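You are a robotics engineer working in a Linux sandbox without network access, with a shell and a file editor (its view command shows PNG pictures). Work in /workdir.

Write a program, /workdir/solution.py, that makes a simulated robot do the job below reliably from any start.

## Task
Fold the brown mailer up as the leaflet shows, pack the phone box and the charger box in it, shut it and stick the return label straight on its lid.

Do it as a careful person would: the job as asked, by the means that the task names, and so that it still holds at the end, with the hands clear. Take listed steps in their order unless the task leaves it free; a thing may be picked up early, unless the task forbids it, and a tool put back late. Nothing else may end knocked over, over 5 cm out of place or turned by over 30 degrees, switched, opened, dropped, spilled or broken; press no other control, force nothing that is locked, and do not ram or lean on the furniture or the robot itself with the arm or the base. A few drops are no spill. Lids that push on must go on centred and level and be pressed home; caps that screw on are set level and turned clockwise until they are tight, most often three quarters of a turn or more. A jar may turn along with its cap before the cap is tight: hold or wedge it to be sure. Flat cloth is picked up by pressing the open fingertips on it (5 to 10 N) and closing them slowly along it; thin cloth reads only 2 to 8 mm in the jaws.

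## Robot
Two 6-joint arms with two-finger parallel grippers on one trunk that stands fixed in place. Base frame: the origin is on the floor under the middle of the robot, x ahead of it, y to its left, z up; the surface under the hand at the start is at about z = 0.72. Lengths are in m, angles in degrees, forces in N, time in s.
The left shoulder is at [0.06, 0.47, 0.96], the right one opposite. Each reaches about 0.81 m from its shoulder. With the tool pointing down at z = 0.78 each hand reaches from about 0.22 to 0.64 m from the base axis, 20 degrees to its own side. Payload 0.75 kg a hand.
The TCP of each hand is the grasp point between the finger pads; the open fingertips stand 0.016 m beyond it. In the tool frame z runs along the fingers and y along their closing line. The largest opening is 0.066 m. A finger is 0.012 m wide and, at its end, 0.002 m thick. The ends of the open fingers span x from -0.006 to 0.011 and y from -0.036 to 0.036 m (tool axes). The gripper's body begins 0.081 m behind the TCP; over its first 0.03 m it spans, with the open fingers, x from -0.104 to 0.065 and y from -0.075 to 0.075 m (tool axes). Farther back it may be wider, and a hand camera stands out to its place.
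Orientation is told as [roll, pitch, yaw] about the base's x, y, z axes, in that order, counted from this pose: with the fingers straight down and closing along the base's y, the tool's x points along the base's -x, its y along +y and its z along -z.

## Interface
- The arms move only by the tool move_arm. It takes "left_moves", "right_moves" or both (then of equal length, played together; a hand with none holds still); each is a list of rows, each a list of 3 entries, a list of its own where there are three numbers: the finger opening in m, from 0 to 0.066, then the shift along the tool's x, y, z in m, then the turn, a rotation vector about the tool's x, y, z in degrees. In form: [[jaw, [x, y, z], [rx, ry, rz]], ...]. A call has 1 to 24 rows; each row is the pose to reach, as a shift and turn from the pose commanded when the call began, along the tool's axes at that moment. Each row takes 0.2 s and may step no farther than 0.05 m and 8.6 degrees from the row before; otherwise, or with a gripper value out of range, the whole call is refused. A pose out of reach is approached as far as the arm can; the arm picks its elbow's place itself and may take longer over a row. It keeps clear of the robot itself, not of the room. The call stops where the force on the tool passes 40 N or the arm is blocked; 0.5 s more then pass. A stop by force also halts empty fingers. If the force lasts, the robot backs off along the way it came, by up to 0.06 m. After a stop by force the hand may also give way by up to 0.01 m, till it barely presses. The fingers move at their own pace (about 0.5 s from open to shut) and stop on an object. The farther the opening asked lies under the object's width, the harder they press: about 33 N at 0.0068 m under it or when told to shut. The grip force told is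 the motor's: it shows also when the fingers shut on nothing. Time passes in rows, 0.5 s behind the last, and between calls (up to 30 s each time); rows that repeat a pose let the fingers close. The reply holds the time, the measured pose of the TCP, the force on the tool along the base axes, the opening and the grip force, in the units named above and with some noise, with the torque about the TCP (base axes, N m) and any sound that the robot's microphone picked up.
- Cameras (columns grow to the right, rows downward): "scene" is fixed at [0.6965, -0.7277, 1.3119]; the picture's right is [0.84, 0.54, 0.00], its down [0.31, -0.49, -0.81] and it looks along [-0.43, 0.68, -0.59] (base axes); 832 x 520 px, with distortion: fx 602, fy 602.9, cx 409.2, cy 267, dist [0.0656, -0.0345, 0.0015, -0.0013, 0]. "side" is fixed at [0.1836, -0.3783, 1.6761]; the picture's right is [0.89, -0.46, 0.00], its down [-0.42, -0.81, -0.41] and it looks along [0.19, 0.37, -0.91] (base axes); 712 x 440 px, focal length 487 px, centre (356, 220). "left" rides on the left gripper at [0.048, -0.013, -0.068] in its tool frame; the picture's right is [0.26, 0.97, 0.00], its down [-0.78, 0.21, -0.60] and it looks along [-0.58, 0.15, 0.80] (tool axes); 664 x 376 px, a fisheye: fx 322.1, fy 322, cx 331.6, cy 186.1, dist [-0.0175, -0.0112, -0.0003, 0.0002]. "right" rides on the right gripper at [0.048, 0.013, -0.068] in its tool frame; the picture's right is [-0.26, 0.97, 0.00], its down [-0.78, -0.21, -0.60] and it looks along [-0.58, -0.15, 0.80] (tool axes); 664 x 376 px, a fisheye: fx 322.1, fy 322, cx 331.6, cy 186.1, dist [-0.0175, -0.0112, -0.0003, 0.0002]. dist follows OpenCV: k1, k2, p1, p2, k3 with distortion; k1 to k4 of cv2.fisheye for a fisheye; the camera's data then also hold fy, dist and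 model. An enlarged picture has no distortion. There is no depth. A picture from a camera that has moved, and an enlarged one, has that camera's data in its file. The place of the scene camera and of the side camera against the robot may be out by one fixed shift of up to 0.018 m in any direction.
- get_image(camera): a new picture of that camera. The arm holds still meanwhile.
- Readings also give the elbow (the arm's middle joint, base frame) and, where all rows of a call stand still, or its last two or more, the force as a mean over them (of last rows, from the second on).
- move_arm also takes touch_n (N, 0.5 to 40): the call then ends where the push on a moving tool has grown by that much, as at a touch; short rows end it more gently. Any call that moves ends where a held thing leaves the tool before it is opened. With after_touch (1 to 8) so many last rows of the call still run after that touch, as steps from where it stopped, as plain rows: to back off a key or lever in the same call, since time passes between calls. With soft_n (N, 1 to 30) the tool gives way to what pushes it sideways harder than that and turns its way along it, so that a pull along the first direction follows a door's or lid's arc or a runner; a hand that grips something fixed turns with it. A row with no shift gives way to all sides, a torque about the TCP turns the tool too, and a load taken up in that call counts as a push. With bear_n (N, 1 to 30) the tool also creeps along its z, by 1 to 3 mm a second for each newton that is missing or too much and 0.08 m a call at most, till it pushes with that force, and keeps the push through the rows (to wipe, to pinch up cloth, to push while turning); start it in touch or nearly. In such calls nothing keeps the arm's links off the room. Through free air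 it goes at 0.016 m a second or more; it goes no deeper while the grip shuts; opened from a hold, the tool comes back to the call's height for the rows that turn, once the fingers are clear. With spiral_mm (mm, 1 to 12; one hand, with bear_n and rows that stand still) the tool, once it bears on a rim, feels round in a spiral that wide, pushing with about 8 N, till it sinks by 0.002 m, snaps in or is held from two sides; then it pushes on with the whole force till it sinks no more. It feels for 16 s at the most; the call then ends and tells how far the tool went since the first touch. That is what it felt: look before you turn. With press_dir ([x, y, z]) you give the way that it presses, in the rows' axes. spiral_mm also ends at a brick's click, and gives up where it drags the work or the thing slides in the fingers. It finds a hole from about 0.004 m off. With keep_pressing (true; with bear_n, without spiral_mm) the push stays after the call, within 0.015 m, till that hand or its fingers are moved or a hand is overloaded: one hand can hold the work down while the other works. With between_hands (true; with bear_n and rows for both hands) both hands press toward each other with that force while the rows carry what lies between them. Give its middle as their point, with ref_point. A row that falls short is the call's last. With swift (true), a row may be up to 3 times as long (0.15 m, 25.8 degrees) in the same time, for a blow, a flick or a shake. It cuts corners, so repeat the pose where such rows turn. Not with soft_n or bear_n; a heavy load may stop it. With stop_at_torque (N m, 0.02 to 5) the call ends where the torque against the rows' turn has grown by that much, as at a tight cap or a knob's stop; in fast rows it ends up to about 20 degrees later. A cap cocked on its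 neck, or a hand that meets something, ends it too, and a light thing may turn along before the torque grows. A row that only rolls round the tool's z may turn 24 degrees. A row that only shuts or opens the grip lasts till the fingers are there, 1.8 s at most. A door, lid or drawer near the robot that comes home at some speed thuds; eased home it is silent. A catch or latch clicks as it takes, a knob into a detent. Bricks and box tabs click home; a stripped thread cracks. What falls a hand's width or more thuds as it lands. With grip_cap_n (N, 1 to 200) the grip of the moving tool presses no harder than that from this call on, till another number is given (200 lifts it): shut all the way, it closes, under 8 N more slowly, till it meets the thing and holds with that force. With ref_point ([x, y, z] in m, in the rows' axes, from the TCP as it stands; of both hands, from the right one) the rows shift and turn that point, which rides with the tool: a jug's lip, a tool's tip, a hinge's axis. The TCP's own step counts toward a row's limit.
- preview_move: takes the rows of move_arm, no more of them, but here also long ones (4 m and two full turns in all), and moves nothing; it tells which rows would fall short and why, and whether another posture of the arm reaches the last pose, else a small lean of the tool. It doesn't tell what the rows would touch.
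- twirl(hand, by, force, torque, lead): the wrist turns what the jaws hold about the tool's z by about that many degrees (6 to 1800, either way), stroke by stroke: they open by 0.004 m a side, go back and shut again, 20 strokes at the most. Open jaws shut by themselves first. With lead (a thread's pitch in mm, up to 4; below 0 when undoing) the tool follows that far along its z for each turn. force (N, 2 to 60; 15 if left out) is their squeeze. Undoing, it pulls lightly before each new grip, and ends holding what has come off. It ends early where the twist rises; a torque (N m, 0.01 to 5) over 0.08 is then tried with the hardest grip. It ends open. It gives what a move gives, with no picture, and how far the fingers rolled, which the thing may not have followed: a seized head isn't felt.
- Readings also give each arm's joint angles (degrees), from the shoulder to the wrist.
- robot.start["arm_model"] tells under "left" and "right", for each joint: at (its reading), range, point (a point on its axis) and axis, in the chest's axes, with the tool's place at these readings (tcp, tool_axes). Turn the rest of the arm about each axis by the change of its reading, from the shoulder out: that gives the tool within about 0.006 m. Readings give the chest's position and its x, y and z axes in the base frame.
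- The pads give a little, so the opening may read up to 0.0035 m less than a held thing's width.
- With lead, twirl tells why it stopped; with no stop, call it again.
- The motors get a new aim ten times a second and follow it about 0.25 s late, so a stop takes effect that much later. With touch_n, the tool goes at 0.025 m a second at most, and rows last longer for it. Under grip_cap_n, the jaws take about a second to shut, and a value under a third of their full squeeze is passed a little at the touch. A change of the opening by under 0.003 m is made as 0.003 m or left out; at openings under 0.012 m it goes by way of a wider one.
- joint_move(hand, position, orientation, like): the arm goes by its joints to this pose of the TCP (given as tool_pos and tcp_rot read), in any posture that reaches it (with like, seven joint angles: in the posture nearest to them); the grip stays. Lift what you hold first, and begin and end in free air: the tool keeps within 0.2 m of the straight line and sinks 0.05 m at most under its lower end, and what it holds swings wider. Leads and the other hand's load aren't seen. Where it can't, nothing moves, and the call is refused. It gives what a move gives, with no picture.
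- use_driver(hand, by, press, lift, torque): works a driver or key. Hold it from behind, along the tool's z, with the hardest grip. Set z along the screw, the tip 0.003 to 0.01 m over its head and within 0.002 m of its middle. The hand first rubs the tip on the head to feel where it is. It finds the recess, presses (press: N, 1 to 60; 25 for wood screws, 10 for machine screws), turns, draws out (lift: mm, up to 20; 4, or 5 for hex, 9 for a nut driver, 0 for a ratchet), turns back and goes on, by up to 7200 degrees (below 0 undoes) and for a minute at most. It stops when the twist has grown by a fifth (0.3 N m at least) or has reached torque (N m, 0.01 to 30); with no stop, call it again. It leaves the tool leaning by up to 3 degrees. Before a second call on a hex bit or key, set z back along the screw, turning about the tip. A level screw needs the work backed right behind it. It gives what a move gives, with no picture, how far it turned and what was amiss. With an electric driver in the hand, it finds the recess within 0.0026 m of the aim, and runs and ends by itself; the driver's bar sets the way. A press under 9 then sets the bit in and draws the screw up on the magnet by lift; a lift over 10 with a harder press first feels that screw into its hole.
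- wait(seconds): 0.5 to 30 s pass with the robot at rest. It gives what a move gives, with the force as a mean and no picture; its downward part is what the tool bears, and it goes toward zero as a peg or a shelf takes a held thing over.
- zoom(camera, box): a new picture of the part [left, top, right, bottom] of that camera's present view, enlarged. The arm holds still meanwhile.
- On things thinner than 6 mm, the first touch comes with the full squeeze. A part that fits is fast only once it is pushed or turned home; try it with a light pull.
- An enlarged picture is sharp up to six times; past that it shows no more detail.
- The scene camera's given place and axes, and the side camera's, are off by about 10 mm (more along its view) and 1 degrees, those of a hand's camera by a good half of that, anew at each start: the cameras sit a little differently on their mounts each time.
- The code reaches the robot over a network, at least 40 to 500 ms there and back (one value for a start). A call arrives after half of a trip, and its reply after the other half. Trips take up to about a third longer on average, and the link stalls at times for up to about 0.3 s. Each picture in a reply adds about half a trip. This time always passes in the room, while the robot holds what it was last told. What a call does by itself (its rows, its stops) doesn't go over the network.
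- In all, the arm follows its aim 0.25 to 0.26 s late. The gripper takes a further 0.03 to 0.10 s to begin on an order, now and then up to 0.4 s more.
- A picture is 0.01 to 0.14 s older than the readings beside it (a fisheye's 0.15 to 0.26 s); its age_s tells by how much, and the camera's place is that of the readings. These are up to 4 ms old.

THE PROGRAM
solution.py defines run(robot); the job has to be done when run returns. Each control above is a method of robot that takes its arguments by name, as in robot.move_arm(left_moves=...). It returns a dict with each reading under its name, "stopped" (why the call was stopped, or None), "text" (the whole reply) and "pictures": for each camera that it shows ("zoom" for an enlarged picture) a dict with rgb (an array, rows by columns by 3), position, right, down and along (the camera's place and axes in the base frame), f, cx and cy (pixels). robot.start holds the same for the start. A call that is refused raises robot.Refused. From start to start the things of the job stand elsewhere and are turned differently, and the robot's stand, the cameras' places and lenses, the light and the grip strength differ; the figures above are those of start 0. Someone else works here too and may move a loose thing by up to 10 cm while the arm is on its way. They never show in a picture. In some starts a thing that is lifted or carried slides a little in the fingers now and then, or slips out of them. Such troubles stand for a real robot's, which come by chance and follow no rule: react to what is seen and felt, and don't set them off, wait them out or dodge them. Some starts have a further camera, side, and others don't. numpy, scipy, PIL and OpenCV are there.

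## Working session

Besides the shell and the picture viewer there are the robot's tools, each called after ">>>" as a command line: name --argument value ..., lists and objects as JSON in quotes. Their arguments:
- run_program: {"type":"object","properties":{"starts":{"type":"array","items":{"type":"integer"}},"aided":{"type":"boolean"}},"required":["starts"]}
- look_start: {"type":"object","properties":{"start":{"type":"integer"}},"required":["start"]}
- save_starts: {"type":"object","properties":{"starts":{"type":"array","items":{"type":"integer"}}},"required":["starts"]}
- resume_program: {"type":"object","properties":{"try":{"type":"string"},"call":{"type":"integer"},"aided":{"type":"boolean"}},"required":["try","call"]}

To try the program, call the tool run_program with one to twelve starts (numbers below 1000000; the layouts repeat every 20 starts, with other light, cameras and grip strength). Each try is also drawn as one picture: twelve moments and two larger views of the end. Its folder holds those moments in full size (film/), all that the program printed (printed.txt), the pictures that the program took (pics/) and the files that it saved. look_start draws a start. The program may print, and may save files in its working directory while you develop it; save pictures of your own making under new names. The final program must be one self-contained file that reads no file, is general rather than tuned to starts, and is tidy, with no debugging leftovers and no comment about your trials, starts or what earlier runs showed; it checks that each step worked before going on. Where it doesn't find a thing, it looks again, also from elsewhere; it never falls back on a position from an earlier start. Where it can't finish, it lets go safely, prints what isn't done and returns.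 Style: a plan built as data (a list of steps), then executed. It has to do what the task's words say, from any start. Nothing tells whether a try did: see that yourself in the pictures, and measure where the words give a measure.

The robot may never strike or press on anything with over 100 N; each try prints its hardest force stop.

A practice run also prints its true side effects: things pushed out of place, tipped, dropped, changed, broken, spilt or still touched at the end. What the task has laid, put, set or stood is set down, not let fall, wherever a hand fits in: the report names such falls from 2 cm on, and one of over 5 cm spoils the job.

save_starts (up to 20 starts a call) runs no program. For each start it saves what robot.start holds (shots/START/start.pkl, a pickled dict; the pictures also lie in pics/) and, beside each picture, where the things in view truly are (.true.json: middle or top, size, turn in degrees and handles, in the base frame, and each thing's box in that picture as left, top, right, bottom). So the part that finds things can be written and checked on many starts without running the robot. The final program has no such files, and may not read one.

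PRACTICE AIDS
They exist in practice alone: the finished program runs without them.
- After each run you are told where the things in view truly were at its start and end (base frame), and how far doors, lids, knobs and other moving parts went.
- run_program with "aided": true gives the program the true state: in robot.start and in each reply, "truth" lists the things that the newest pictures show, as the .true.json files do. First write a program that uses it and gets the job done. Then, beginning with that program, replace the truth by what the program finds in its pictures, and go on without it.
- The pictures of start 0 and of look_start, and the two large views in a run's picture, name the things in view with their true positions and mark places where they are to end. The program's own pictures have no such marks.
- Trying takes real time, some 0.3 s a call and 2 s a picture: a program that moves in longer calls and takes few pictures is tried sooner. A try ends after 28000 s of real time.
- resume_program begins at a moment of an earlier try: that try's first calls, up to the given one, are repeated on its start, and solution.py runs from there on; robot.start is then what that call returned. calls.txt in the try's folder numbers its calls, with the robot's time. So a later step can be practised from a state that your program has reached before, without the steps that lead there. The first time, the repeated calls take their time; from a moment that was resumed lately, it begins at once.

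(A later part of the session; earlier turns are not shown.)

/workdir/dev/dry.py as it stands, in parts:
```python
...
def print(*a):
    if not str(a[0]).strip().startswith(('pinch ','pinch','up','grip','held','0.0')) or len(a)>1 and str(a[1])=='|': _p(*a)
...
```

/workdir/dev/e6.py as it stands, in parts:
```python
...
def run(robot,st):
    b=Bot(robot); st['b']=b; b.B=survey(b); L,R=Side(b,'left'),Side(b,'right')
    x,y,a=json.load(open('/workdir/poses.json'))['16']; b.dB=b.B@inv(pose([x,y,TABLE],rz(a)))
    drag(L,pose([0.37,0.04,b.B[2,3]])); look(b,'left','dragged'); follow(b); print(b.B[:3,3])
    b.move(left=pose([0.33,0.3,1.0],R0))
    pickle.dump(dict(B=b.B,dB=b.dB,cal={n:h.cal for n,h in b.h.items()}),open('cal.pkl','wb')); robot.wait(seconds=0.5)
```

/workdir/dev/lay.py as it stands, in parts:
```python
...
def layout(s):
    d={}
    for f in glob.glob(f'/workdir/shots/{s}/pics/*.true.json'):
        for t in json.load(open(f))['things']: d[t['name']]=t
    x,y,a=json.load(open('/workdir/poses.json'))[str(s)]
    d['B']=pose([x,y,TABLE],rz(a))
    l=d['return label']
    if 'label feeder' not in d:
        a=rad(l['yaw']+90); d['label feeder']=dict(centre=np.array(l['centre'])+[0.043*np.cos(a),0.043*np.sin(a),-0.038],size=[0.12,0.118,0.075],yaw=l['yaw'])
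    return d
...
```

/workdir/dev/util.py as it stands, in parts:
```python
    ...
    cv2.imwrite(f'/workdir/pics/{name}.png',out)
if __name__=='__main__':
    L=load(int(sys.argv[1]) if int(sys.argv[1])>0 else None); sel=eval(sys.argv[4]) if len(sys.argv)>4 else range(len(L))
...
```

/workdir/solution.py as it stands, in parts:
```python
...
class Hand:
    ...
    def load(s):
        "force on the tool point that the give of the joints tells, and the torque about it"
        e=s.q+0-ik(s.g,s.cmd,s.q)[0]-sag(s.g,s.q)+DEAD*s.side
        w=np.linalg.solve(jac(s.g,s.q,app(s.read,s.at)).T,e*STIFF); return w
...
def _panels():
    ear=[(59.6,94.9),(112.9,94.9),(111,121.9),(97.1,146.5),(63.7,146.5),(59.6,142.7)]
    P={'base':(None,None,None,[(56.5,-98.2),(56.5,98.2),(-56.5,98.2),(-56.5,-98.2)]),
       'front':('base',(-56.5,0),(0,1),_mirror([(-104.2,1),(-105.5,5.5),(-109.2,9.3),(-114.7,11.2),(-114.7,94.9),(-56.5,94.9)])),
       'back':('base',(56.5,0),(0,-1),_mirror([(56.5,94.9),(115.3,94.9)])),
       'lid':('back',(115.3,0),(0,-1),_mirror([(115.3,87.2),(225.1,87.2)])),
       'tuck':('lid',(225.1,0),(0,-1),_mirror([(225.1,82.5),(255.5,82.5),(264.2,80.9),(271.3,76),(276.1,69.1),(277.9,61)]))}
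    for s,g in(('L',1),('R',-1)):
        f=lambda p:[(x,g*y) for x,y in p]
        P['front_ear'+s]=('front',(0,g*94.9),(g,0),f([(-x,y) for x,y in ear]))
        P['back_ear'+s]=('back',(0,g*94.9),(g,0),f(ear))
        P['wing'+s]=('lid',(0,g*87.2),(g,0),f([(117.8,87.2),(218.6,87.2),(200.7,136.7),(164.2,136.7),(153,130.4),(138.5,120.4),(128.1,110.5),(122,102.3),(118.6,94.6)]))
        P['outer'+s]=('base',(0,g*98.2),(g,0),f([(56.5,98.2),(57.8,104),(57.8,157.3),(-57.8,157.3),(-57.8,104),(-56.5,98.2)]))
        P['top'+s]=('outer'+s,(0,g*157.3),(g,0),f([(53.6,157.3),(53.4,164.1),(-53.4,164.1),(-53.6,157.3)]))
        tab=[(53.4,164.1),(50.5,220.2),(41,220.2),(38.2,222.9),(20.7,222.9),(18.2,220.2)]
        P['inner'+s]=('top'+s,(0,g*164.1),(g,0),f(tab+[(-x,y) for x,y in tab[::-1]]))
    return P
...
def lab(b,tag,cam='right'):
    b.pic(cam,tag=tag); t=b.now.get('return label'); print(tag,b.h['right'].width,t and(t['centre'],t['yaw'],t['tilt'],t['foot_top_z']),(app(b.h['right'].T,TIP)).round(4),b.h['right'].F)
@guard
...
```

View /workdir/pics/t.png

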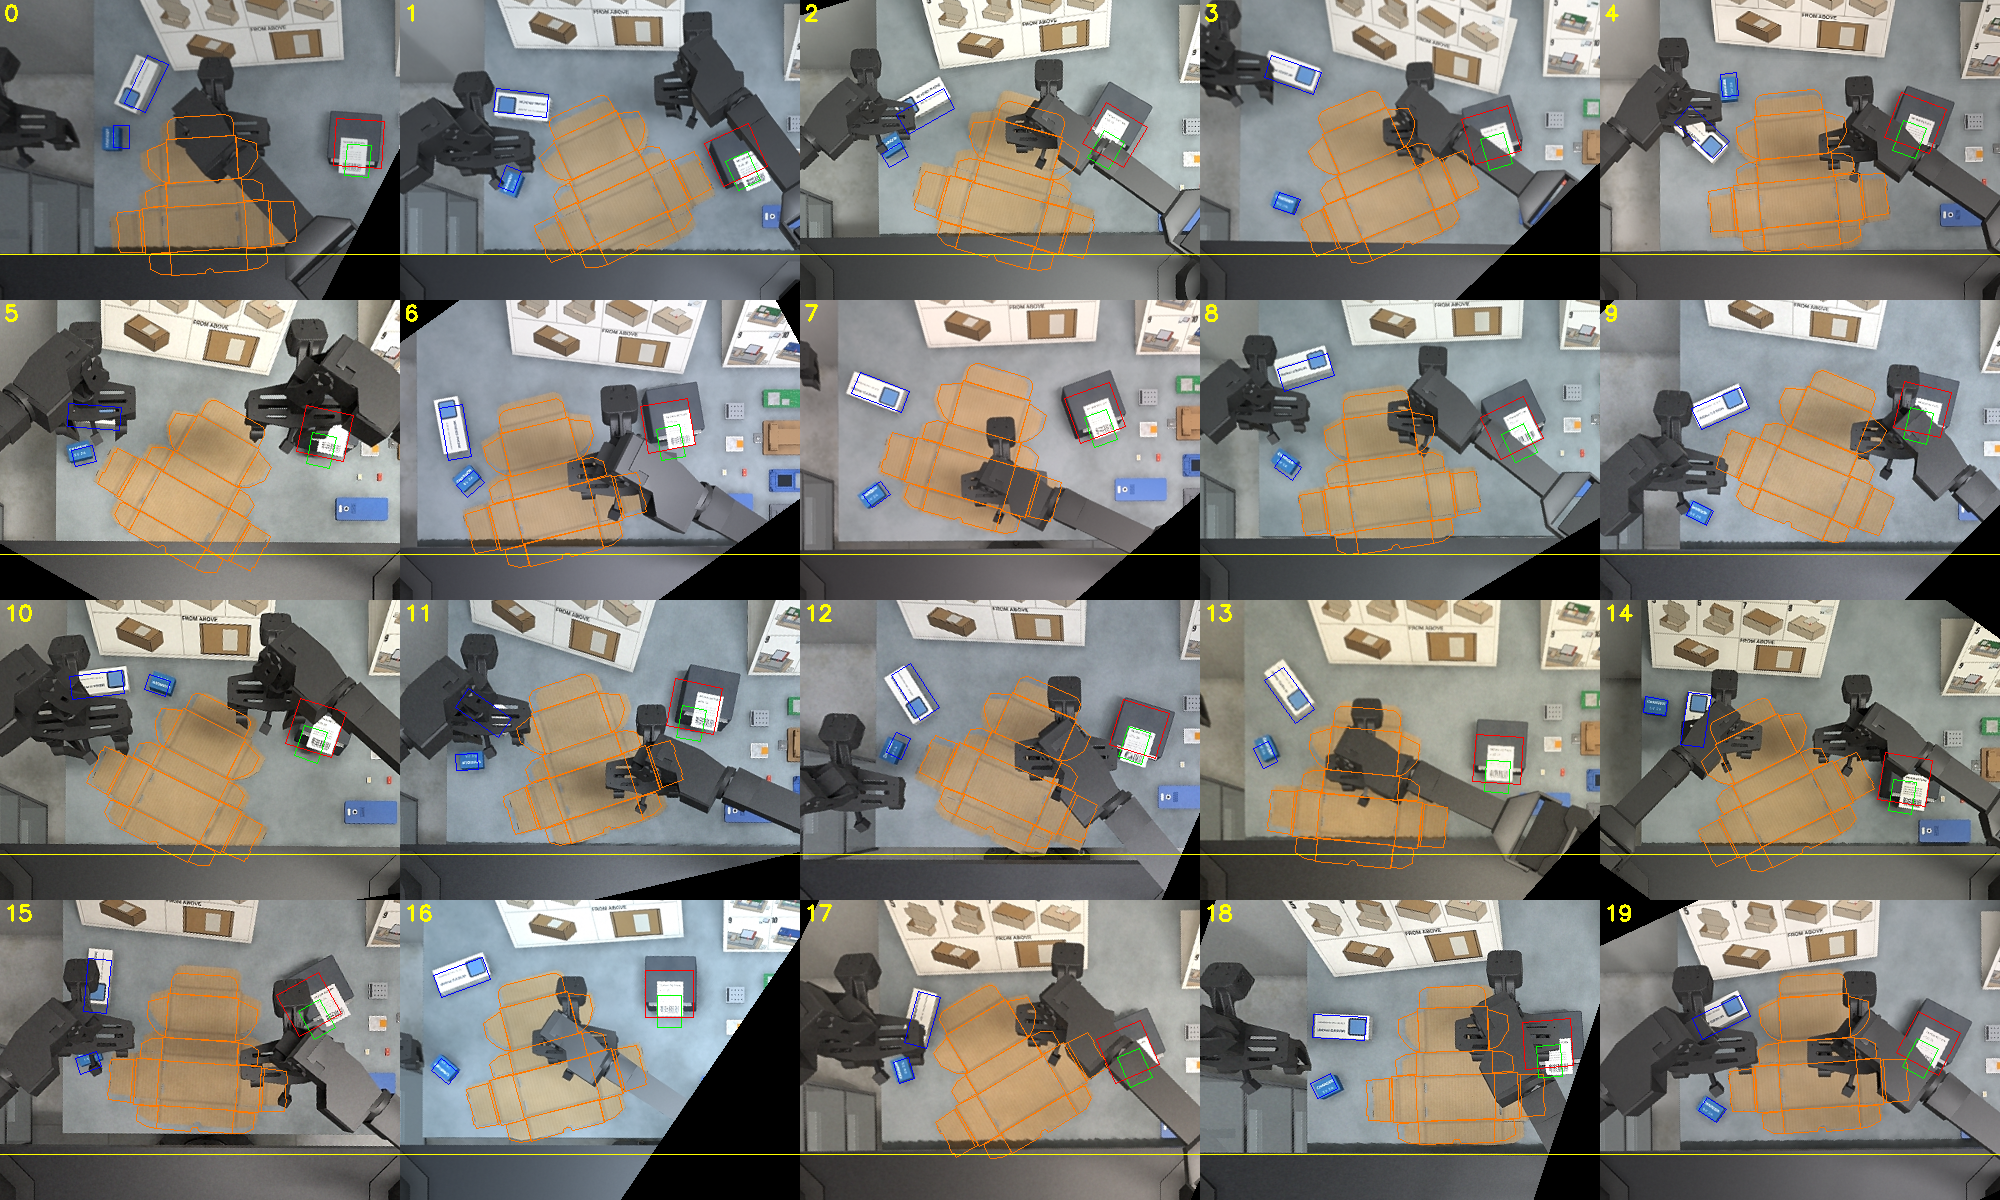

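```bash
mkdir -p /workdir/src; cd /workdir/src; cat > a_math.py <<'E'
"""Fold the brown mailer, pack both boxes in it, shut it and stick the return label on.

The job is a list of steps (PLAN). A step is carried out by strokes, which are lists of hand
moves in the mailer's frame, and is checked with the hand cameras before the next one begins.
Lengths are in metres in the base frame and in millimetres in the mailer's frame, where u runs
from the front wall to the lid, v to the left and z up.
"""
from collections import namedtuple

import cv2
import numpy as np
from scipy.optimize import least_squares

TABLE = 0.72
SIDES = {'left': 1, 'right': -1}
UP = np.array([0., 0., 1.])
DOWN = np.diag([-1., 1., -1.])              # the tool pointing down, closing along y
MIRROR = np.diag([1., -1., 1.])
TIP = np.array([0.0025, 0., 0.016])         # the fingertips in the tool frame
norm, rad, deg = np.linalg.norm, np.radians, np.degrees


class Trouble(Exception):
    """Something went wrong that another attempt may mend."""


# ---------------------------------------------------------------- geometry

def unit(v):
    return np.asarray(v, float) / norm(v)


def rot(vector):
    return cv2.Rodrigues(np.asarray(vector, float))[0]


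def rotvec(R):
    w = np.array([R[2, 1] - R[1, 2], R[0, 2] - R[2, 0], R[1, 0] - R[0, 1]]) / 2
    s, c = norm(w), (np.trace(R) - 1) / 2
    if s < 1e-6 and c < 0:
        return cv2.Rodrigues(np.ascontiguousarray(R))[0].ravel()
    return w * (np.arctan2(s, c) / s if s > 1e-9 else 1)


def rx(a):
    c, s = np.cos(a), np.sin(a)
    return np.array([[1, 0, 0], [0, c, -s], [0, s, c]])


def ry(a):
    c, s = np.cos(a), np.sin(a)
    return np.array([[c, 0, s], [0, 1, 0], [-s, 0, c]])


def rz(a):
    c, s = np.cos(a), np.sin(a)
    return np.array([[c, -s, 0], [s, c, 0], [0, 0, 1]])


def pose(p, R=np.eye(3)):
    T = np.eye(4)
    T[:3, :3], T[:3, 3] = R, p
    return T


def inv(T):
    return pose(-T[:3, :3].T @ T[:3, 3], T[:3, :3].T)


def apply(T, points):
    return np.asarray(points) @ T[:3, :3].T + T[:3, 3]


def twist(x):
    return pose(x[:3], rot(x[3:6]))


def blend(A, B, t):
    turn = rotvec(A[:3, :3].T @ B[:3, :3])
    return pose(A[:3, 3] + t * (B[:3, 3] - A[:3, 3]), A[:3, :3] @ rot(t * turn))


def apart(A, B):
    """Distance and angle (degrees) between two poses."""
    return norm(A[:3, 3] - B[:3, 3]), deg(norm(rotvec(A[:3, :3].T @ B[:3, :3])))


def planar(x, y, yaw, z=TABLE):
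    return pose([x, y, z], rz(yaw))


def xy_yaw(T):
    return np.array([T[0, 3], T[1, 3], np.arctan2(T[1, 0] - T[0, 1], T[0, 0] + T[1, 1])])


def at_tip(p, R, offset=TIP):
    """The tool pose that puts the fingertips at p."""
    return pose(np.asarray(p) - R @ offset, R)


def lean(u=0, v=0, spin=0):
    """A hand leaning toward +v, then toward +u. At spin 0 it closes along v, camera toward -u."""
    return ry(rad(u)) @ rx(-rad(v)) @ rz(rad(spin)) @ DOWN


def tool(wrist, closing):
    """A hand whose wrist lies in one direction and whose fingers close along the other."""
    z = -unit(wrist)
    y = unit(closing - z * (z @ closing))
    return np.c_[np.cross(y, z), y, z]


# ---------------------------------------------------------------- arm kinematics

LIMITS = rad([[-175, 175], [-104, 70], [2, 178], [-175, 175], [-105, 126], [-175, 175]])
UPPER_ARM, FOREARM, WRIST = np.array([0.0596, 0, 0.3]), 0.3, 0.1997
STIFFNESS = np.array([60., 245., 220., 12., 37., 12.])      # N m per radian
FRICTION = rad([0.25, 0.67, 0.45, 0.15, 0.12, 0.3])         # how far each joint trails its aim


def shoulder(side):
    return np.array([0.06, 0.47 * side, 0.96])


def links(side, q):
    """The tool pose, and a point and the axis of each joint."""
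    S, R1 = shoulder(side), rz(-side * q[0])
    R2 = R1 @ ry(q[1])
    R3 = R2 @ ry(q[2])
    R4 = R3 @ rz(-side * q[3])
    R = R4 @ ry(q[4]) @ rz(-side * q[5])
    elbow = S + R2 @ UPPER_ARM
    wrist = elbow + R3[:, 2] * FOREARM
    axes = [-side * UP, R1[:, 1], R1[:, 1], -side * R3[:, 2], R4[:, 1], -side * R[:, 2]]
    points = [S, S, elbow, wrist, wrist, wrist]
    return pose(wrist + R[:, 2] * WRIST, R), np.array(points), np.array(axes)


def fk(side, q):
    return links(side, q)[0]


def jacobian(side, q, offset):
    T, points, axes = links(side, q)
    return np.cross(axes, apply(T, offset) - points).T


def gravity(side, q):
    """The torque of the arm's weight on each joint."""
    T, P, A = links(side, q)
    centres = np.array([(P[1] + P[2]) / 2, (P[2] + P[4]) / 2, apply(T, [0, 0, -0.11])])
    mass = np.array([[1, 1, 1]] * 2 + [[0, 1, 1]] + [[0, 0, 1]] * 3) * [0.8, 0.9, 0.9]
    arm = centres[None] - P[:, None]
    return -9.81 * (mass * (arm[..., 1] * A[:, :1] - arm[..., 0] * A[:, 1:2])).sum(1)


def sag(side, q):
    return rad([0, 0.14, 0.14, 0, 0.1, 0]) * gravity(side, q)


def postures(side, T):
    """Joint angles for a pose, with the wrist bent the usual way and flipped."""
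    d = T[:3, 3] - T[:3, 2] * WRIST - shoulder(side)
    azimuth, upper = np.arctan2(d[1], d[0]), norm(UPPER_ARM)
    crook = np.arctan2(UPPER_ARM[0], UPPER_ARM[2])
    bend = np.arccos(np.clip((d @ d - upper ** 2 - FOREARM ** 2) / (2 * upper * FOREARM), -1, 1))
    lift = (np.arctan2(np.hypot(d[0], d[1]), d[2]) - crook
            - np.arctan2(FOREARM * np.sin(bend), upper + FOREARM * np.cos(bend)))
    M = (rz(azimuth) @ ry(lift + bend + crook)).T @ T[:3, :3]
    return [np.array([-side * azimuth, lift, bend + crook,
                      -side * np.arctan2(s * M[1, 2], s * M[0, 2]),
                      s * np.arccos(np.clip(M[2, 2], -1, 1)),
                      -side * np.arctan2(s * M[2, 1], -s * M[2, 0])]) for s in (1, -1)]


def ik(side, T, near):
    """The joint angles for a pose that lie nearest to the given ones."""
    both = postures(side, T)
    for q in both:
        q[[3, 5]] += 2 * np.pi * np.round((near - q)[[3, 5]] / (2 * np.pi))
    return min(both, key=lambda q: norm(q - near))


def leeway(q):
    """Degrees left before a joint's limit or the stretched elbow."""
    return deg(min((q - LIMITS[:, 0]).min(), (LIMITS[:, 1] - q).min(), q[2] - rad(22)))


E
cat > c_model.py <<'E'
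# ---------------------------------------------------------------- the mailer

CARD = 2.8
Panel = namedtuple('Panel', 'parent hinge axis outline')


def cut_blank():
    """The panels of the flat blank, each after its parent."""
    def whole(half):
        return half + [(u, -v) for u, v in half[::-1]]

    notch = [(-104.2, 1), (-105.5, 5.5), (-109.2, 9.3), (-114.7, 11.2)]
    tuck = [(225.1, 82.5), (255.5, 82.5), (264.2, 80.9), (271.3, 76), (276.1, 69.1), (277.9, 61)]
    ear = [(59.6, 94.9), (112.9, 94.9), (111, 121.9), (97.1, 146.5), (63.7, 146.5), (59.6, 142.7)]
    wing = [(117.8, 87.2), (218.6, 87.2), (200.7, 136.7), (164.2, 136.7), (153, 130.4),
            (138.5, 120.4), (128.1, 110.5), (122, 102.3), (118.6, 94.6)]
    outer = [(56.5, 98.2), (57.8, 104), (57.8, 157.3)]
    top = [(53.6, 157.3), (53.4, 164.1)]
    inner = [(53.4, 164.1), (50.5, 220.2), (41, 220.2), (38.2, 222.9), (20.7, 222.9), (18.2, 220.2)]
    outer, top, inner = (p + [(-u, v) for u, v in p[::-1]] for p in (outer, top, inner))
    panels = {'base': (None, (0, 0), (0, 0), whole([(-56.5, 98.2), (56.5, 98.2)])),
              'front': ('base', (-56.5, 0), (0, 1), whole(notch + [(-114.7, 94.9), (-56.5, 94.9)])),
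              'back': ('base', (56.5, 0), (0, -1), whole([(56.5, 94.9), (115.3, 94.9)])),
              'lid': ('back', (115.3, 0), (0, -1), whole([(115.3, 87.2), (225.1, 87.2)])),
              'tuck': ('lid', (225.1, 0), (0, -1), whole(tuck))}
    for tag, side in (('L', 1), ('R', -1)):
        for name, parent, hinge, outline in (
                ('front_ear', 'front', 94.9, [(-u, v) for u, v in ear]),
                ('back_ear', 'back', 94.9, ear), ('wing', 'lid', 87.2, wing),
                ('outer', 'base', 98.2, outer), ('top', 'outer' + tag, 157.3, top),
                ('inner', 'top' + tag, 164.1, inner)):
            panels[name + tag] = (parent, (0, side * hinge), (side, 0), np.multiply(outline, (1, side)))
    return {name: Panel(parent, np.r_[hinge, 0.], np.r_[axis, 0.], np.array(outline, float))
            for name, (parent, hinge, axis, outline) in panels.items()}


PANELS = cut_blank()
SLOTS = [np.array([(17.6, 89.2), (41.4, 89.2), (41.4, 93.7), (17.6, 93.7)]) * (a, b)
         for a in (1, -1) for b in (1, -1)]


def fold(angles):
    """For each panel, the pose that takes the flat blank's mid-plane to the mailer's frame."""
    frames = {'base': pose([0, 0, CARD / 2])}
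    for name, panel in PANELS.items():
        if panel.parent:
            R = rot(panel.axis * rad(angles.get(name, 0.)))
            frames[name] = frames[panel.parent] @ pose(panel.hinge - R @ panel.hinge, R)
    return frames


def along(outline, step):
    """Points along a closed outline, and the outward normal at each."""
    points, normals = [], []
    turning = np.sign(cv2.contourArea(np.float32(outline), oriented=True))
    for a, b in zip(outline, np.roll(outline, -1, 0)):
        count = max(1, round(norm(b - a) / step))
        points += [a + (b - a) * (i + 0.5) / count for i in range(count)]
        normals += [turning * unit(b - a)[::-1] * (1, -1)] * count
    return tuple(np.c_[p, np.zeros(len(p))] for p in (points, normals))


E
cat > f_strokes.py <<'E'
# ---------------------------------------------------------------- strokes

class Way:
    """A waypoint of the left hand in the mailer's frame; the right hand takes its mirror image.

    The tip of one finger (1 or -1; 0 for the middle between them) lies at p when the fingers
    are jaw apart. grip is the opening asked for, push the force that the tip is to exert.
    """

    def __init__(self, p, R, jaw=0, finger=0, grip=None, push=(0, 0, 0)):
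        self.p, self.R, self.jaw, self.finger = np.array(p, float), R, jaw, finger
        self.grip, self.push = jaw if grip is None else grip, push

    def but(self, shift=(0, 0, 0), back=0, jaw=None, **changes):
        way = Way(self.p + shift - back * self.R[:, 2], self.R, self.jaw, self.finger, self.grip)
        if jaw is not None:
            way.jaw = way.grip = jaw
        vars(way).update(changes)
        return way

    def offset(self, side):
        return TIP + [0, side * self.finger * (self.jaw / 2 + 1) / 1e3, 0]

    def pose(self, side):
        M = MIRROR if side < 0 else np.eye(3)
        return at_tip(M @ self.p / 1e3, M @ self.R @ M, self.offset(side))


Move = namedtuple('Move', 'who verb ways options')
OWN, OTHER, BOTH = (1,), (-1,), (1, -1)
LOOKOUT = Way((0, 250, 170), lean(0, 0, 270), 66)
HOLD_FLAT = Way((35, 25, 2.8), lean(0, 25) @ rz(-np.pi / 2), 50)
HOLD_BASE = Way((-12, 25, 3.2), lean(-4, 22, 200))
HOLD_WALL = Way((-15, 95.5, 61.5), lean(0, 36))
TOW_FLAT = Way((95, 65, 3), lean(0, 14, 270 - 65))
TOW_BASE = Way((-15, 38, 3), lean(-2, 20, 200))
TOW_WALL = Way((-15, 95.5, 61.5), lean(0, 10, 270))
TOW_LID = Way((0, 75, 61), lean(0, 10, 270))


def move(verb, *ways, who=OWN, **options):
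    return [Move(who, verb, ways, options)]


def perch(way):
    """Where a hand turns to a waypoint's orientation, clear of everything."""
    return Way((-15, 195, 145), way.R, way.grip)


def reach(*ways, who=OWN, flip=False):
    return (move('turn', perch(ways[0]), who=who, flip=flip)
            + move('go', *ways, who=who, step=25, hold=1) + move('settle', who=who))


def leave(*ways, who=OWN):
    return move('go', *ways, perch(ways[-1]), who=who, step=30) + move('relax', who=who)


def press(way, force, who=OWN):
    return (reach(way.but((0, 10, 95)), way.but((0, 0, 7)), who=who)
            + move('go', way, way.but(push=(0, 0, -force)), who=who, step=4, hold=1))


def release(way, who=OWN):
    return move('go', way, way.but((0, 0, 12)), who=who, step=10) + leave(way.but((0, 10, 95)), who=who)


def on_panel(name, point, **angles):
    """A point of the flat blank, and its panel's axes, with the mailer folded to these angles."""
    frame = fold(angles)[name]
    return apply(frame, point), frame[:3, :3]


def pinch_stroke(u, edge, top=30, spin=0):
    """One fingertip bears on the card while the other takes a flap by its edge and raises it."""
    finger = 1 if spin else -1
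    ways = [Way((u, edge - 62, CARD), lean(0, -a, spin), 61 - 5 * (a / 50) ** 2, finger)
            for a in (-2.4, 0, 3, 7, 12, 18, 24, 30, 36) if a <= top]
    end = ways[-1].but(jaw=66)
    return (press(ways[0].but(jaw=66), 9) + move('pinch', *ways)
            + move('go', end.but((0, 0, 12)), step=5, grip_cap_n=200) + leave(end.but((0, 15, 90))))


# The wall's angle, its ear's bend, and how far the hand is turned toward the wall's top.
WALL_KEYS = {'front': ((0, 42, -10), (20, 42, 2), (45, 36, 26), (70, 20, 42), (90, 0, 47),
                       (105, -7, 47), (120, -13, 47), (135, -18, 47), (152, -26, 47), (164, -33, 47)),
             'back': ((0, 42, 30), (20, 38, 30), (45, 26, 30), (70, 12, 30), (90, 0, 30),
                      (105, -5, 30), (120, -12, 30), (135, -19, 30), (152, -28, 30), (164, -36, 30))}


def ear_grip(wall, angle, bend, turn):
    sign = 1 if wall == 'back' else -1
    wrist = np.array([sign * np.sin(rad(turn)), np.cos(rad(turn)), 0])
    p, R = on_panel(wall + '_earL', np.array([sign * 86, 120, -2.4]) - 6 * wrist,
                    **{wall: angle, wall + '_earL': bend})
    return Way(p, R @ tool(wrist, -UP), 3, 1, grip=0)


def wall_stroke(wall, keys=9, dwell=18):
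    """Take a wall by its raised ear, bend it well past upright and let the crease set."""
    turn = [ear_grip(wall, *key) for key in WALL_KEYS[wall][:keys]]
    R = ear_grip(wall, 0, 35, WALL_KEYS[wall][0][2]).R
    out = unit(-R[:, 2] * [1, 1, 0])
    under = [Way(turn[0].p * [1, 1, 0] + out * d + UP * z, R, 66, 1) for d, z in ((43, 4.5), (35, 2.5), (5, 4))]
    free = turn[4].but(jaw=30, finger=0)
    let_go = release(HOLD_FLAT, OTHER)
    return (press(HOLD_FLAT, 12, OTHER) + reach(under[0].but((0, 0, 60)), under[0], flip=wall == 'back')
            + move('go', *under[1:], step=8) + move('go', turn[0].but(grip=3), step=5)
            + move('go', turn[0], hold=3) + move('feel', least=0.5, most=6)
            + (let_go if wall == 'back' else [])
            + move('go', *turn[1:], step=8, turn=5, hold=2) + move('dwell', seconds=dwell)
            + move('go', *turn[-2:3:-1], step=8, turn=6) + move('go', free, hold=2) + leave(free.but(back=50))
            + (let_go if wall == 'front' else []))


# The sweeping fingertip (u, v, z) and the opening, on the way in and on the way out.
EAR_KEYS = {'back': (((60, 131, 26, 8), (41, 127, 29, 22), (28, 116, 33, 38), (22, 100, 37, 47), (23, 86, 33, 47),
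                      (30, 74, 26, 35), (40, 66, 22, 24), (47, 65, 21, 16)),
                     ((43, 65, 21, 16), (37, 66, 22, 21), (27, 74, 24, 29), (21, 84, 26, 32), (21, 94, 28, 46))),
            'front': (((62, 131, 22, 8), (41, 127, 26, 22), (28, 116, 31, 38), (22, 100, 36, 48), (23, 86, 33, 48),
                       (30, 74, 26, 33), (41, 67, 22, 18), (48, 65, 22, 11)),
                      ((41, 65, 22, 11), (34, 67, 22, 18), (26, 74, 24, 26), (21, 84, 26, 31), (21, 94, 28, 46)))}


def ear_stroke(wall, start=95):
    """One finger sweeps an ear round and squeezes it to its wall; the other backs the wall."""
    sign = 1 if wall == 'back' else -1

    def way(u, v, z, jaw, slant=0.):
        wrist = (slant - 0.24, 0.8, 0.55) if wall == 'back' else (slant, 0.7, 0.7)
        return Way((sign * u, v, z), tool(wrist, np.array([1., 0, 0])), jaw, -sign)

    inward, outward = EAR_KEYS[wall]
    first = way(start, 134, 28, 4, 0.17)
    return (reach(first.but(back=50), first, flip=True)
            + move('go', way(*inward[0], 0.07), *[way(*key) for key in inward[1:]], step=10, hold=2)
            + move('go', *[way(*key) for key in outward], step=12) + leave(way(*outward[-1]).but(back=70)))


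def held(stroke, hold, force):
    return press(hold, force, OTHER) + stroke + release(hold, OTHER)


def side_stroke(spin=180):
    """Lift a side from underneath, then roll its inner wall over and down to the slots."""
    u, low, R = -26, -1 if spin else 1, lean(8, 45, spin)
    under = [Way((u, v, z), R, 50, low) for v, z in ((232, 4.5), (226, 2.5), (206, 4))]
    lift = [Way((u, 98 + r * np.cos(rad(a)), r * np.sin(rad(a))), R, 50, low)
            for a, r in ((15, 105), (35, 103), (55, 102), (75, 100), (95, 97), (112, 92), (122, 88))]
    roll = [Way((u, v, z), lean(7, slope, spin), jaw, -low, push=(0, 0, -force)) for v, z, slope, jaw, force in (
        (172, 74, 42, 54, 0), (146, 70, 42, 54, 0), (114, 80, 42, 54, 0), (84, 79, 38, 54, 2), (75, 65, 30, 50, 5),
        (70, 56, 22, 44, 7), (68, 45, 15, 38, 7), (69, 34, 10, 32, 7), (74, 24, 5, 26, 2), (81, 26, 0, 18, -3),
        (89, 28, 0, 9, -5))]
    free = roll[-1].but((0, 6, 0), finger=0, jaw=36)
    return (reach(under[0].but((0, 0, 60)), under[0], flip=True) + move('go', *under[1:], step=8)
            + move('go', *lift, step=15, hold=1) + move('go', *lift[-2:2:-1], step=20)
            + move('go', lift[3].but(back=50), roll[0].but(back=10), roll[0], hold=1)
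            + move('go', *roll[1:3], step=10) + move('go', *roll[3:-3], step=6)
            + sum((move('go', way, step=4, hold=3) for way in roll[-3:]), [])
            + move('go', roll[-1].but(grip=0), hold=4) + move('go', free, hold=2)
            + leave(free.but((0, 0, 60)), free.but((0, 30, 90), R=R)))


def seat_stroke(force=25):
    """Press on a rolled wall so that its tabs click home."""
    way = Way((-24, 89.5, 62), lean(-6, 3, 270))
    return press(way, force) + move('dwell', seconds=1) + release(way)


def put_stroke(way, opening):
    """Set the box in the hand down inside the mailer."""
    beside, above = (way.but(p=np.array(p, float)) for p in ((-30, 215, 110), (-20, 0, 110)))
    free = way.but(jaw=opening)
    holding = move('feel', least=way.jaw - 6, most=way.jaw + 4)
    return (move('turn', beside, flip=False) + holding + move('go', above, way.but(back=65), step=15, hold=1)
            + move('settle') + holding + move('go', way.but(back=6), step=8, hold=1) + move('settle')
            + move('go', way, step=3, hold=1) + move('go', free, hold=3) + move('go', free.but(back=60), step=10)
            + move('go', above.but(jaw=opening), beside.but(jaw=opening), step=30) + move('relax'))


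PUT_PHONE = Way((8, 0, 10), lean(-12, 0, 270), 58, grip=0)
PUT_CHARGER = Way((-3, 0, 25), lean(-5, 0, 270), 40, grip=0)


def wing_grip(lid, wing, jaw=3, grip=0):
    p, R = on_panel('wingL', (195.3, 115.2, 0), back=88, lid=lid, wingL=wing)
    return Way(p, R @ tool((np.cos(rad(8)), np.sin(rad(8)), 0), -UP), jaw, grip=grip)


def on_lid(lid, R, r=88, v=45):
    return Way(on_panel('lid', (115.3 + r, v, -2.5), back=91, lid=lid)[0], R)


def wing_stroke():
    """Fold both wings in, and lower the lid until the side walls hold them."""
    open_, off, R = wing_grip(0, 0, 50, 50), wing_grip(45, 93, 16, 16), lean(8, 28, 270)

    def let_go(who):
        return (move('go', off, who=who, hold=2) + move('go', off.but(back=25), who=who, step=10)
                + move('go', off.but((0, 25, 50), back=25), who=who, step=20) + move('relax', who=who))

    return (move('turn', open_.but((0, 25, 0), back=90), who=BOTH, flip=False)
            + move('go', open_.but(back=30), open_, who=BOTH, step=15, hold=1) + move('settle', who=BOTH)
            + move('go', wing_grip(0, 0), who=BOTH, hold=5) + move('feel', who=BOTH, least=0.5, most=6)
            + move('go', *[wing_grip(0, a) for a in range(16, 97, 16)], who=BOTH, step=8, turn=6, hold=1)
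            + move('go', *[wing_grip(a, 96) for a in range(9, 46, 9)], who=BOTH, step=8, turn=4, hold=2)
            + let_go(OWN) + move('go', on_lid(45, R).but((5, 70, 60)), on_lid(45, R).but((15, 0, 15)), step=20, hold=1)
            + move('go', on_lid(45, R), step=6, hold=1) + let_go(OTHER)
            + move('go', off.but((0, 110, 60), back=25), who=OTHER)
            + move('go', *[on_lid(a, R) for a in (55, 65, 75, 88)], step=6, hold=2)
            + move('go', on_lid(75, R), on_lid(62, R), step=8) + leave(on_lid(62, R).but((0, 10, 60))))


def tuck_grip(lid, tuck, jaw=3, grip=0):
    p, R = on_panel('tuck', (253.1, 72, 0), back=91, lid=lid, tuck=tuck)
    return Way(p, R @ tool((0, 1, 0), UP), jaw, grip=grip)


def crease_stroke(lid=65, tuck=0, dwell=8):
    """Take the tuck flap from the side and bend it past square."""
    open_, free = tuck_grip(lid, tuck, 44, 44), tuck_grip(44, 62, 14, 14)
    keys = [key for key in ((54, 22), (44, 45), (37, 68), (34, 90), (34, 110)) if key[1] > tuck + 10]
    return (reach(open_.but((0, 0, 25), back=70), open_.but(back=30), open_, flip=True)
            + move('go', tuck_grip(lid, tuck), hold=5) + move('feel', least=0.5, most=6)
            + move('go', *[tuck_grip(*key) for key in keys], step=6, turn=5, hold=1) + move('dwell', seconds=dwell)
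            + move('go', tuck_grip(40, 80), tuck_grip(44, 62), step=6, turn=5) + move('go', free, hold=3)
            + move('go', free.but(back=25), step=8) + leave(free.but((0, 0, 25), back=70)))


def corner_grip(lid, tuck, jaw, push, s, v=-42):
    """One fingertip on the tuck flap, s from its crease, and the other on the lid."""
    p = on_panel('tuck', (225.1 + s, v, -2.5), back=91, lid=lid, tuck=tuck)[0]
    hinge = on_lid(lid, DOWN, 0, v).p
    d = unit(on_lid(lid, DOWN, 50, v).p - hinge)
    foot = (p - hinge) @ d
    q = hinge + d * (foot - np.sqrt(jaw ** 2 - norm(p - hinge) ** 2 + foot ** 2))
    return Way(p, lean(-deg(np.arctan2(q[2] - p[2], q[0] - p[0])), 24, 270), jaw, -1, push=(push, 0, 0))


def tuck_stroke():
    """Squeeze the tuck flap under the lid and steer its edge in behind the front wall."""
    ways = [corner_grip(*key) for key in (
        (46, 58, 66, 0, 40), (50, 76, 66, .5, 42), (52, 92, 62, 1, 42), (53, 108, 56, 1.5, 40),
        (53, 122, 50, 2, 38), (59, 119, 48, 1.5, 33), (65, 114, 48, 1, 28), (70, 108, 50, 1, 24))]
    free = ways[-1].but((-8, 0, 3), jaw=66)
    return (reach(ways[0].but((0, 60, 50)), ways[0].but((0, 0, 15)))
            + move('go', *ways[:5], step=5, turn=4, hold=2) + move('settle')
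            + move('go', *ways[5:], step=4, turn=3, hold=2) + move('relax')
            + move('go', free, step=5, hold=1) + leave(free.but((0, 0, 55)), free.but((0, 80, 65))))


def shut_stroke(force=15):
    """Press the lid down."""
    ways = [on_lid(a, lean(0, 14, 270), v=0) for a in (66, 70, 80, 89)]
    return (reach(ways[0].but((0, 20, 55)), ways[0].but((0, 0, 15))) + move('go', *ways[1:], step=5, hold=1)
            + move('go', ways[-1].but(push=(0, 0, -force)), hold=3) + release(ways[-1]))


E
cat > g_room.py <<'E'
# ---------------------------------------------------------------- room for the strokes

# Solids of the hand, from (x0, x1, y0, y1) at one distance behind the fingertips to the next.
FINGER = (((-2.5, 7.5, 0, 2), 0), ((-9, 14, 1.5, 11.5), 25), ((-22, 25, 4.5, 31), 75), ((-22, 25, 6, 41), 97))
HAND_BODY = ((((-20, 20, -62, 62), 95), ((-20, 20, -62, 62), 115)),
             (((-32, 32, -32, 32), 115), ((-32, 32, -32, 32), 240)),
             (((-110, -60, -22, 22), 110), ((-110, -25, -22, 22), 155)),
             (((35, 65, -30, 30), 82), ((25, 65, -30, 30), 115)))
PLATFORM_X, PLATFORM_TOP = 0.178, 135       # the robot's own stand
FAR_X = 0.615                               # the work stays on this side of the leaflets
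CELL, CELLS = 5, 241


def skin(sections, step=9):
    """Points on the surface of a solid, in the tool frame (mm)."""
    points = []
    for (a, near), (b, far) in zip(sections, sections[1:]):
        for t in np.linspace(0, 1, int((far - near) / step) + 2):
            x0, x1, y0, y1 = np.add(a, t * np.subtract(b, a))
            corners = np.array([(x0, y0), (x1, y0), (x1, y1), (x0, y1)])
            ring = np.r_[along(corners, step)[0], np.c_[corners, np.zeros(4)]]
            points.append(ring + [0, 0, 16 - near - t * (far - near)])
    return np.vstack(points)


FINGER_SKIN, BODY_SKIN = skin(FINGER), np.vstack([skin(part) for part in HAND_BODY])


def hand_points(T, jaw):
    finger = FINGER_SKIN + [0, jaw / 2, 0]
    return apply(T, np.vstack([finger, finger * [1, -1, 1], BODY_SKIN]) / 1e3)


def card_points(angles):
    frames = fold(angles)
    return np.vstack([apply(frames[name], along(panel.outline, 8)[0]) for name, panel in PANELS.items()])


class Thing(namedtuple('Thing', 'pose size')):
    """A block: the pose of its top's middle, and its length, width and height."""

    def corners(self):
        return apply(self.pose, np.array([(1, 1, 0), (-1, 1, 0), (-1, -1, 0), (1, -1, 0)]) * self.size / 2)

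    def rim(self):
        return np.r_[along(self.corners()[:, :2], 0.012)[0][:, :2], self.pose[None, :2, 3]]

    def height(self):
        return (self.pose[2, 3] - TABLE) * 1e3


class Sweep:
    """The space that a stroke takes up, in the mailer's frame, and the arms' ways through it."""

    def __init__(self, stroke, side, angles):
        self.card = card_points(angles)
        self.legs, points = [], [self.card]
        for hand in (1, -1):
            last = None
            for who, verb, ways, options in stroke:
                if hand * side not in who:
                    continue
                if verb == 'turn':
                    last = None
                    self.legs.append((hand, options['flip'], []))
                for way in ways:
                    T = way.pose(hand)
                    count = int(max(np.divide(apart(last[0], T), (0.012, 8)))) + 1 if last else 1
                    for t in np.arange(1, count + 1) / count:
                        at, jaw = (blend(last[0], T, t), last[1] + t * (way.jaw - last[1])) if last else (T, way.jaw)
                        points.append(hand_points(at, jaw) * 1e3)
                        if t == 1 or round(t * count) % 3 == 0:
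                            self.legs[-1][2].append(at)
                    last = T, way.jaw
        self.points, self.maps = np.vstack(points), {}

    def distances(self, height):
        """A map of the distance (mm) to the nearest swept point below a height."""
        height = round(height)
        if height not in self.maps:
            cells = np.clip(self.points[self.points[:, 2] < height, :2] / CELL + CELLS / 2, 0, CELLS - 1).astype(int)
            free = np.ones((CELLS, CELLS), np.uint8)
            free[cells[:, 0], cells[:, 1]] = 0
            self.maps[height] = cv2.distanceTransform(free, cv2.DIST_L2, 5) * CELL - CELL
        return self.maps[height]

    def clearance(self, places, things):
        """The gap (mm) to the nearest thing for each place (x, y, yaw) of the mailer."""
        x, y, c, s = places[:, :1], places[:, 1:2], np.cos(places[:, 2:]), np.sin(places[:, 2:])
        gap = np.full(len(places), 99.)
        for thing in things:
            dx, dy = thing.rim()[:, 0] - x, thing.rim()[:, 1] - y
            u, v = (np.clip(w * 1e3 / CELL + CELLS / 2, 0, CELLS - 1).astype(int)
                    for w in (c * dx + s * dy, c * dy - s * dx))
            gap = np.minimum(gap, self.distances(thing.height() + 9)[u, v].min(1))
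        return gap

    def margin(self, places):
        """The gap (mm) that is left to the robot's stand and to the far limit."""
        def depths(points):
            hull = cv2.convexHull(np.float32(points[:, :2]))[:, 0]
            return places[:, :1] * 1e3 + np.cos(places[:, 2:]) * hull[:, 0] - np.sin(places[:, 2:]) * hull[:, 1]

        hands = self.points[len(self.card):]
        return np.minimum(depths(hands[hands[:, 2] < PLATFORM_TOP]).min(1) - PLATFORM_X * 1e3,
                          FAR_X * 1e3 - depths(self.points[self.points[:, 2] < 80]).max(1))

    def leeway(self, place):
        """The least leeway (degrees) of the arms' joints with the mailer at this place."""
        box, least = planar(*place), 99
        for hand, flip, poses in self.legs:
            q = postures(hand, box @ poses[0])[flip]
            for T in poses:
                q = ik(hand, box @ T, q)
                least = min(least, leeway(q), deg(abs(q[4])) - 6)
            if least < 0:
                break
        return least


E
cat > /workdir/dev/p1.py <<'E'
import sys,json,glob,time
for f in('a_math','c_model','f_strokes','g_room'): exec(open(f'/workdir/src/{f}.py').read())
def layout(s):
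    d={}
    for f in glob.glob(f'/workdir/shots/{s}/pics/*.true.json'):
        for t in json.load(open(f))['things']: d[t['name']]=t
    l=d['return label']; a=rad(l['yaw']+90); Lp=planar(*l['centre'][:2],a,0.795)
    th={'label':Thing(Lp,np.array([0.08,0.06,0])),'feeder':Thing(Lp@pose([0.043,0,0]),np.array([0.118,0.12,0.075]))}
    for n in('phone','charger'): t=d[n+' box']; th[n]=Thing(planar(*t['centre'][:2],rad(t['yaw']),0.738),np.array(t['size']))
    return np.array(json.load(open('/workdir/poses.json'))[str(s)]),th
UPW=dict(front=88,back=88); EARS=dict(UPW,**{k+t:90 for k in('front_ear','back_ear') for t in'LR'})
SL=dict(outerL=90,topL=90,innerL=90); SR=dict(outerR=90,topR=90,innerR=90); TRAY=dict(EARS,**SL,**SR)
ears=lambda st=95:held(ear_stroke('back',st)+ear_stroke('front',st),HOLD_BASE,22)
ST={'frontL':(pinch_stroke(-85,146.5)+wall_stroke('front'),1,{}),'frontR':(pinch_stroke(-85,146.5)+wall_stroke('front'),-1,{}),
 'backL':(pinch_stroke(85,146.5)+wall_stroke('back'),1,dict(front=88)),'backR':(pinch_stroke(85,146.5)+wall_stroke('back'),-1,dict(front=88)),
 'pinchL':(pinch_stroke(0,220.2),1,UPW),'pinchR':(pinch_stroke(0,220.2),-1,UPW),'earsL':(ears(),1,UPW),'earsR':(ears(),-1,UPW),
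 'sideL':(held(side_stroke(),HOLD_BASE,20)+seat_stroke(),1,EARS),'sideR':(held(side_stroke(),HOLD_BASE,20)+seat_stroke(),-1,dict(EARS,**SL)),'sideR0':(held(side_stroke(0),HOLD_BASE,20)+seat_stroke(),-1,dict(EARS,**SL)),
 'pack':(put_stroke(PUT_PHONE,63)+put_stroke(PUT_CHARGER,48),1,TRAY),'wings':(wing_stroke(),1,TRAY),'tuck':(held(crease_stroke()+tuck_stroke()+shut_stroke(),HOLD_WALL,22),1,dict(TRAY,lid=60,wingL=90,wingR=90))}
for n,w in(('towF',TOW_FLAT),('towB',TOW_BASE),('towW',TOW_WALL)): ST[n]=(press(w,7,BOTH),1,{} if n=='towF' else UPW)
if __name__=='__main__':
  for n,(st,side,ang) in ST.items():
    S=Sweep(st,side,ang); print(n,len(S.points))
    for yaw in(-20,0,20):
        row=[]
        for x in(0.28,0.31,0.34,0.37,0.40,0.43):
            P=np.array([(x,y,rad(yaw)) for y in np.arange(-0.15,0.2,0.03)]); m=S.margin(P)
            row.append(''.join('.' if a<0 else '#' if S.leeway(p)>2 else 'x' for p,a in zip(P,m)))
        print('  ',f'{yaw:3d}',' '.join(row))
E
cd /workdir/dev; time python3 p1.py; grep -n "pinch_stroke\|pinch(" /workdir/runs/04[3-7]*/solution.py | grep -v "def \|raise\|wall==" | cut -c1-220 | head
```

```text
frontL 246965
   -20 ............ x########xxx ............ ............ ............ ............
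     0 ............ ............ ............ ............ ............ ............
    20 ............ ............ ............ ............ ............ ............
frontR 246965
   -20 ............ ............ ............ ............ ............ ............
     0 ............ ............ ............ ............ ............ ............
    20 ............ xx########xx ............ ............ ............ ............
backL 261365
   -20 ............ ............ ............ ............ ............ ............
     0 ............ xxxxx######x ............ ............ ............ ............
    20 ............ ............ ............ ............ ............ ............
backR 261365
   -20 ............ ............ ............ ............ ............ ............
     0 ............ ######xxxxxx ............ ............ ............ ............
    20 ............ ............ ............ ............ ............ ............
pinchL 54005
   -20 x########### xx########## xx########## xxx######### xxxx######## xxxx########
     0 x########### x########### x########### xx########## xxx######### xxxx########
    20 ............ ............ x########### xx########## xx########## xxx#########
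pinchR 54005
   -20 ............ ............ ##########xx #########xxx #########xxx ########xxxx
     0 ##########xx ##########xx ##########xx #########xxx ########xxxx #######xxxxx
    20 ##########xx #########xxx #########xxx ########xxxx #######xxxxx #######xxxxx
earsL 218165
   -20 ............ ............ xx#########x xxx#######xx ............ ............
     0 ............ ............ x##########x ##########xx ##########xx #########xxx
    20 ............ ............ ............ ............ xxxx#####xxx xxxx####xxxx
earsR 218165
   -20 ............ ............ ............ ............ xx#####xxxxx xxx####xxxxx
     0 ............ ............ ##########xx x##########x x##########x xx#########x
    20 ............ ............ #########xxx x#######xxxx ............ ............
sideL 265685
   -20 ............ ............ xxxxxxxxxxxx xxxxxxxxxxxx xxxxxxxxxxxx xxxxxxxxxxxx
     0 ............ ............ xxxxxxxxxxxx xxxxxxxxxxxx xxxxxxxxxxxx xxxxxxxxxxxx
    20 ............ ............ ............ ............ ............ xxxx####xxxx
sideR 265685
   -20 ............ ............ ............ ............ ............ xxx####xxxxx
     0 ............ ............ xxxxxxxxxxxx xxxxxxxxxxxx xxxxxxxxxxxx xxxxxxxxxxxx
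    20 ............ ............ xxxxxxxxxxxx xxxxxxxxxxxx xxxxxxxxxxxx xxxxxxxxxxxx
sideR0 264245
   -20 ............ ............ ............ xxxxxxxxxxxx xxxxxxxxxxxx xxxxxxxxxxxx
     0 ............ ............ xxxxxxxxxxxx xxxxxxxxxxxx xxxxxxxxxxxx xxxxxxxxxxxx
    20 ............ ............ xxxxxxxxxxxx xxxxxxxxxxxx xxxxxxxxxxxx ............
pack 163445
   -20 xx########## xxx######### xxx######### xxxx######## xxxx######## xxxxx#######
     0 xxx######### xxx######### xxx######### xxxx######## xxxx######## xxxxx#######
    20 ............ ............ xxxx######## xxxx######## xxxxx####### xxxxx#######
wings 213845
   -20 ............ ............ ............ xxxx##xxxxxx xxxxxxxxxxxx xxxxxxxxxxxx
     0 ............ ............ x#########xx xx#######xxx xxx#####xxxx xxx#####xxxx
    20 ............ ............ ............ x######xxxxx xx###xxxxxxx xxx#xxxxxxxx
tuck 284405
   -20 ............ ............ xxx###xxx#xx xxx######xxx xxxx####xxxx ............
     0 ............ ............ xx########## xxx######### xxxx######## xxxx########
    20 ............ ............ ............ ............ ............ xxxx######xx
towF 75605
   -20 xxx########x xxxx#######x ............ ............ ............ ............
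     0 x#########xx x#########xx ............ ............ ............ ............
    20 ########xxxx #######xxxxx ............ ............ ............ ............
towB 69845
   -20 ............ ............ x#######xxxx x#######xxxx xx######xxxx xxx#####xxxx
     0 ............ ............ ###########x ###########x x#########xx xx#######xxx
    20 ............ ............ xxx#######xx xxx#######xx xxx######xxx xxx#####xxxx
towW 55445
   -20 ############ ############ ############ x########### x##########x xx#########x
     0 ############ ############ ############ ###########x ###########x x#########xx
    20 ############ ############ ###########x ##########xx ##########xx #########xxx
/workdir/runs/044_start16/solution.py:465:        pinch(s,pinch_stroke(-20,220.2,36,180)); look(b,s.n,'inner'); follow(b)
real	0m10.270s
user	0m10.126s
sys	0m0.144s
```

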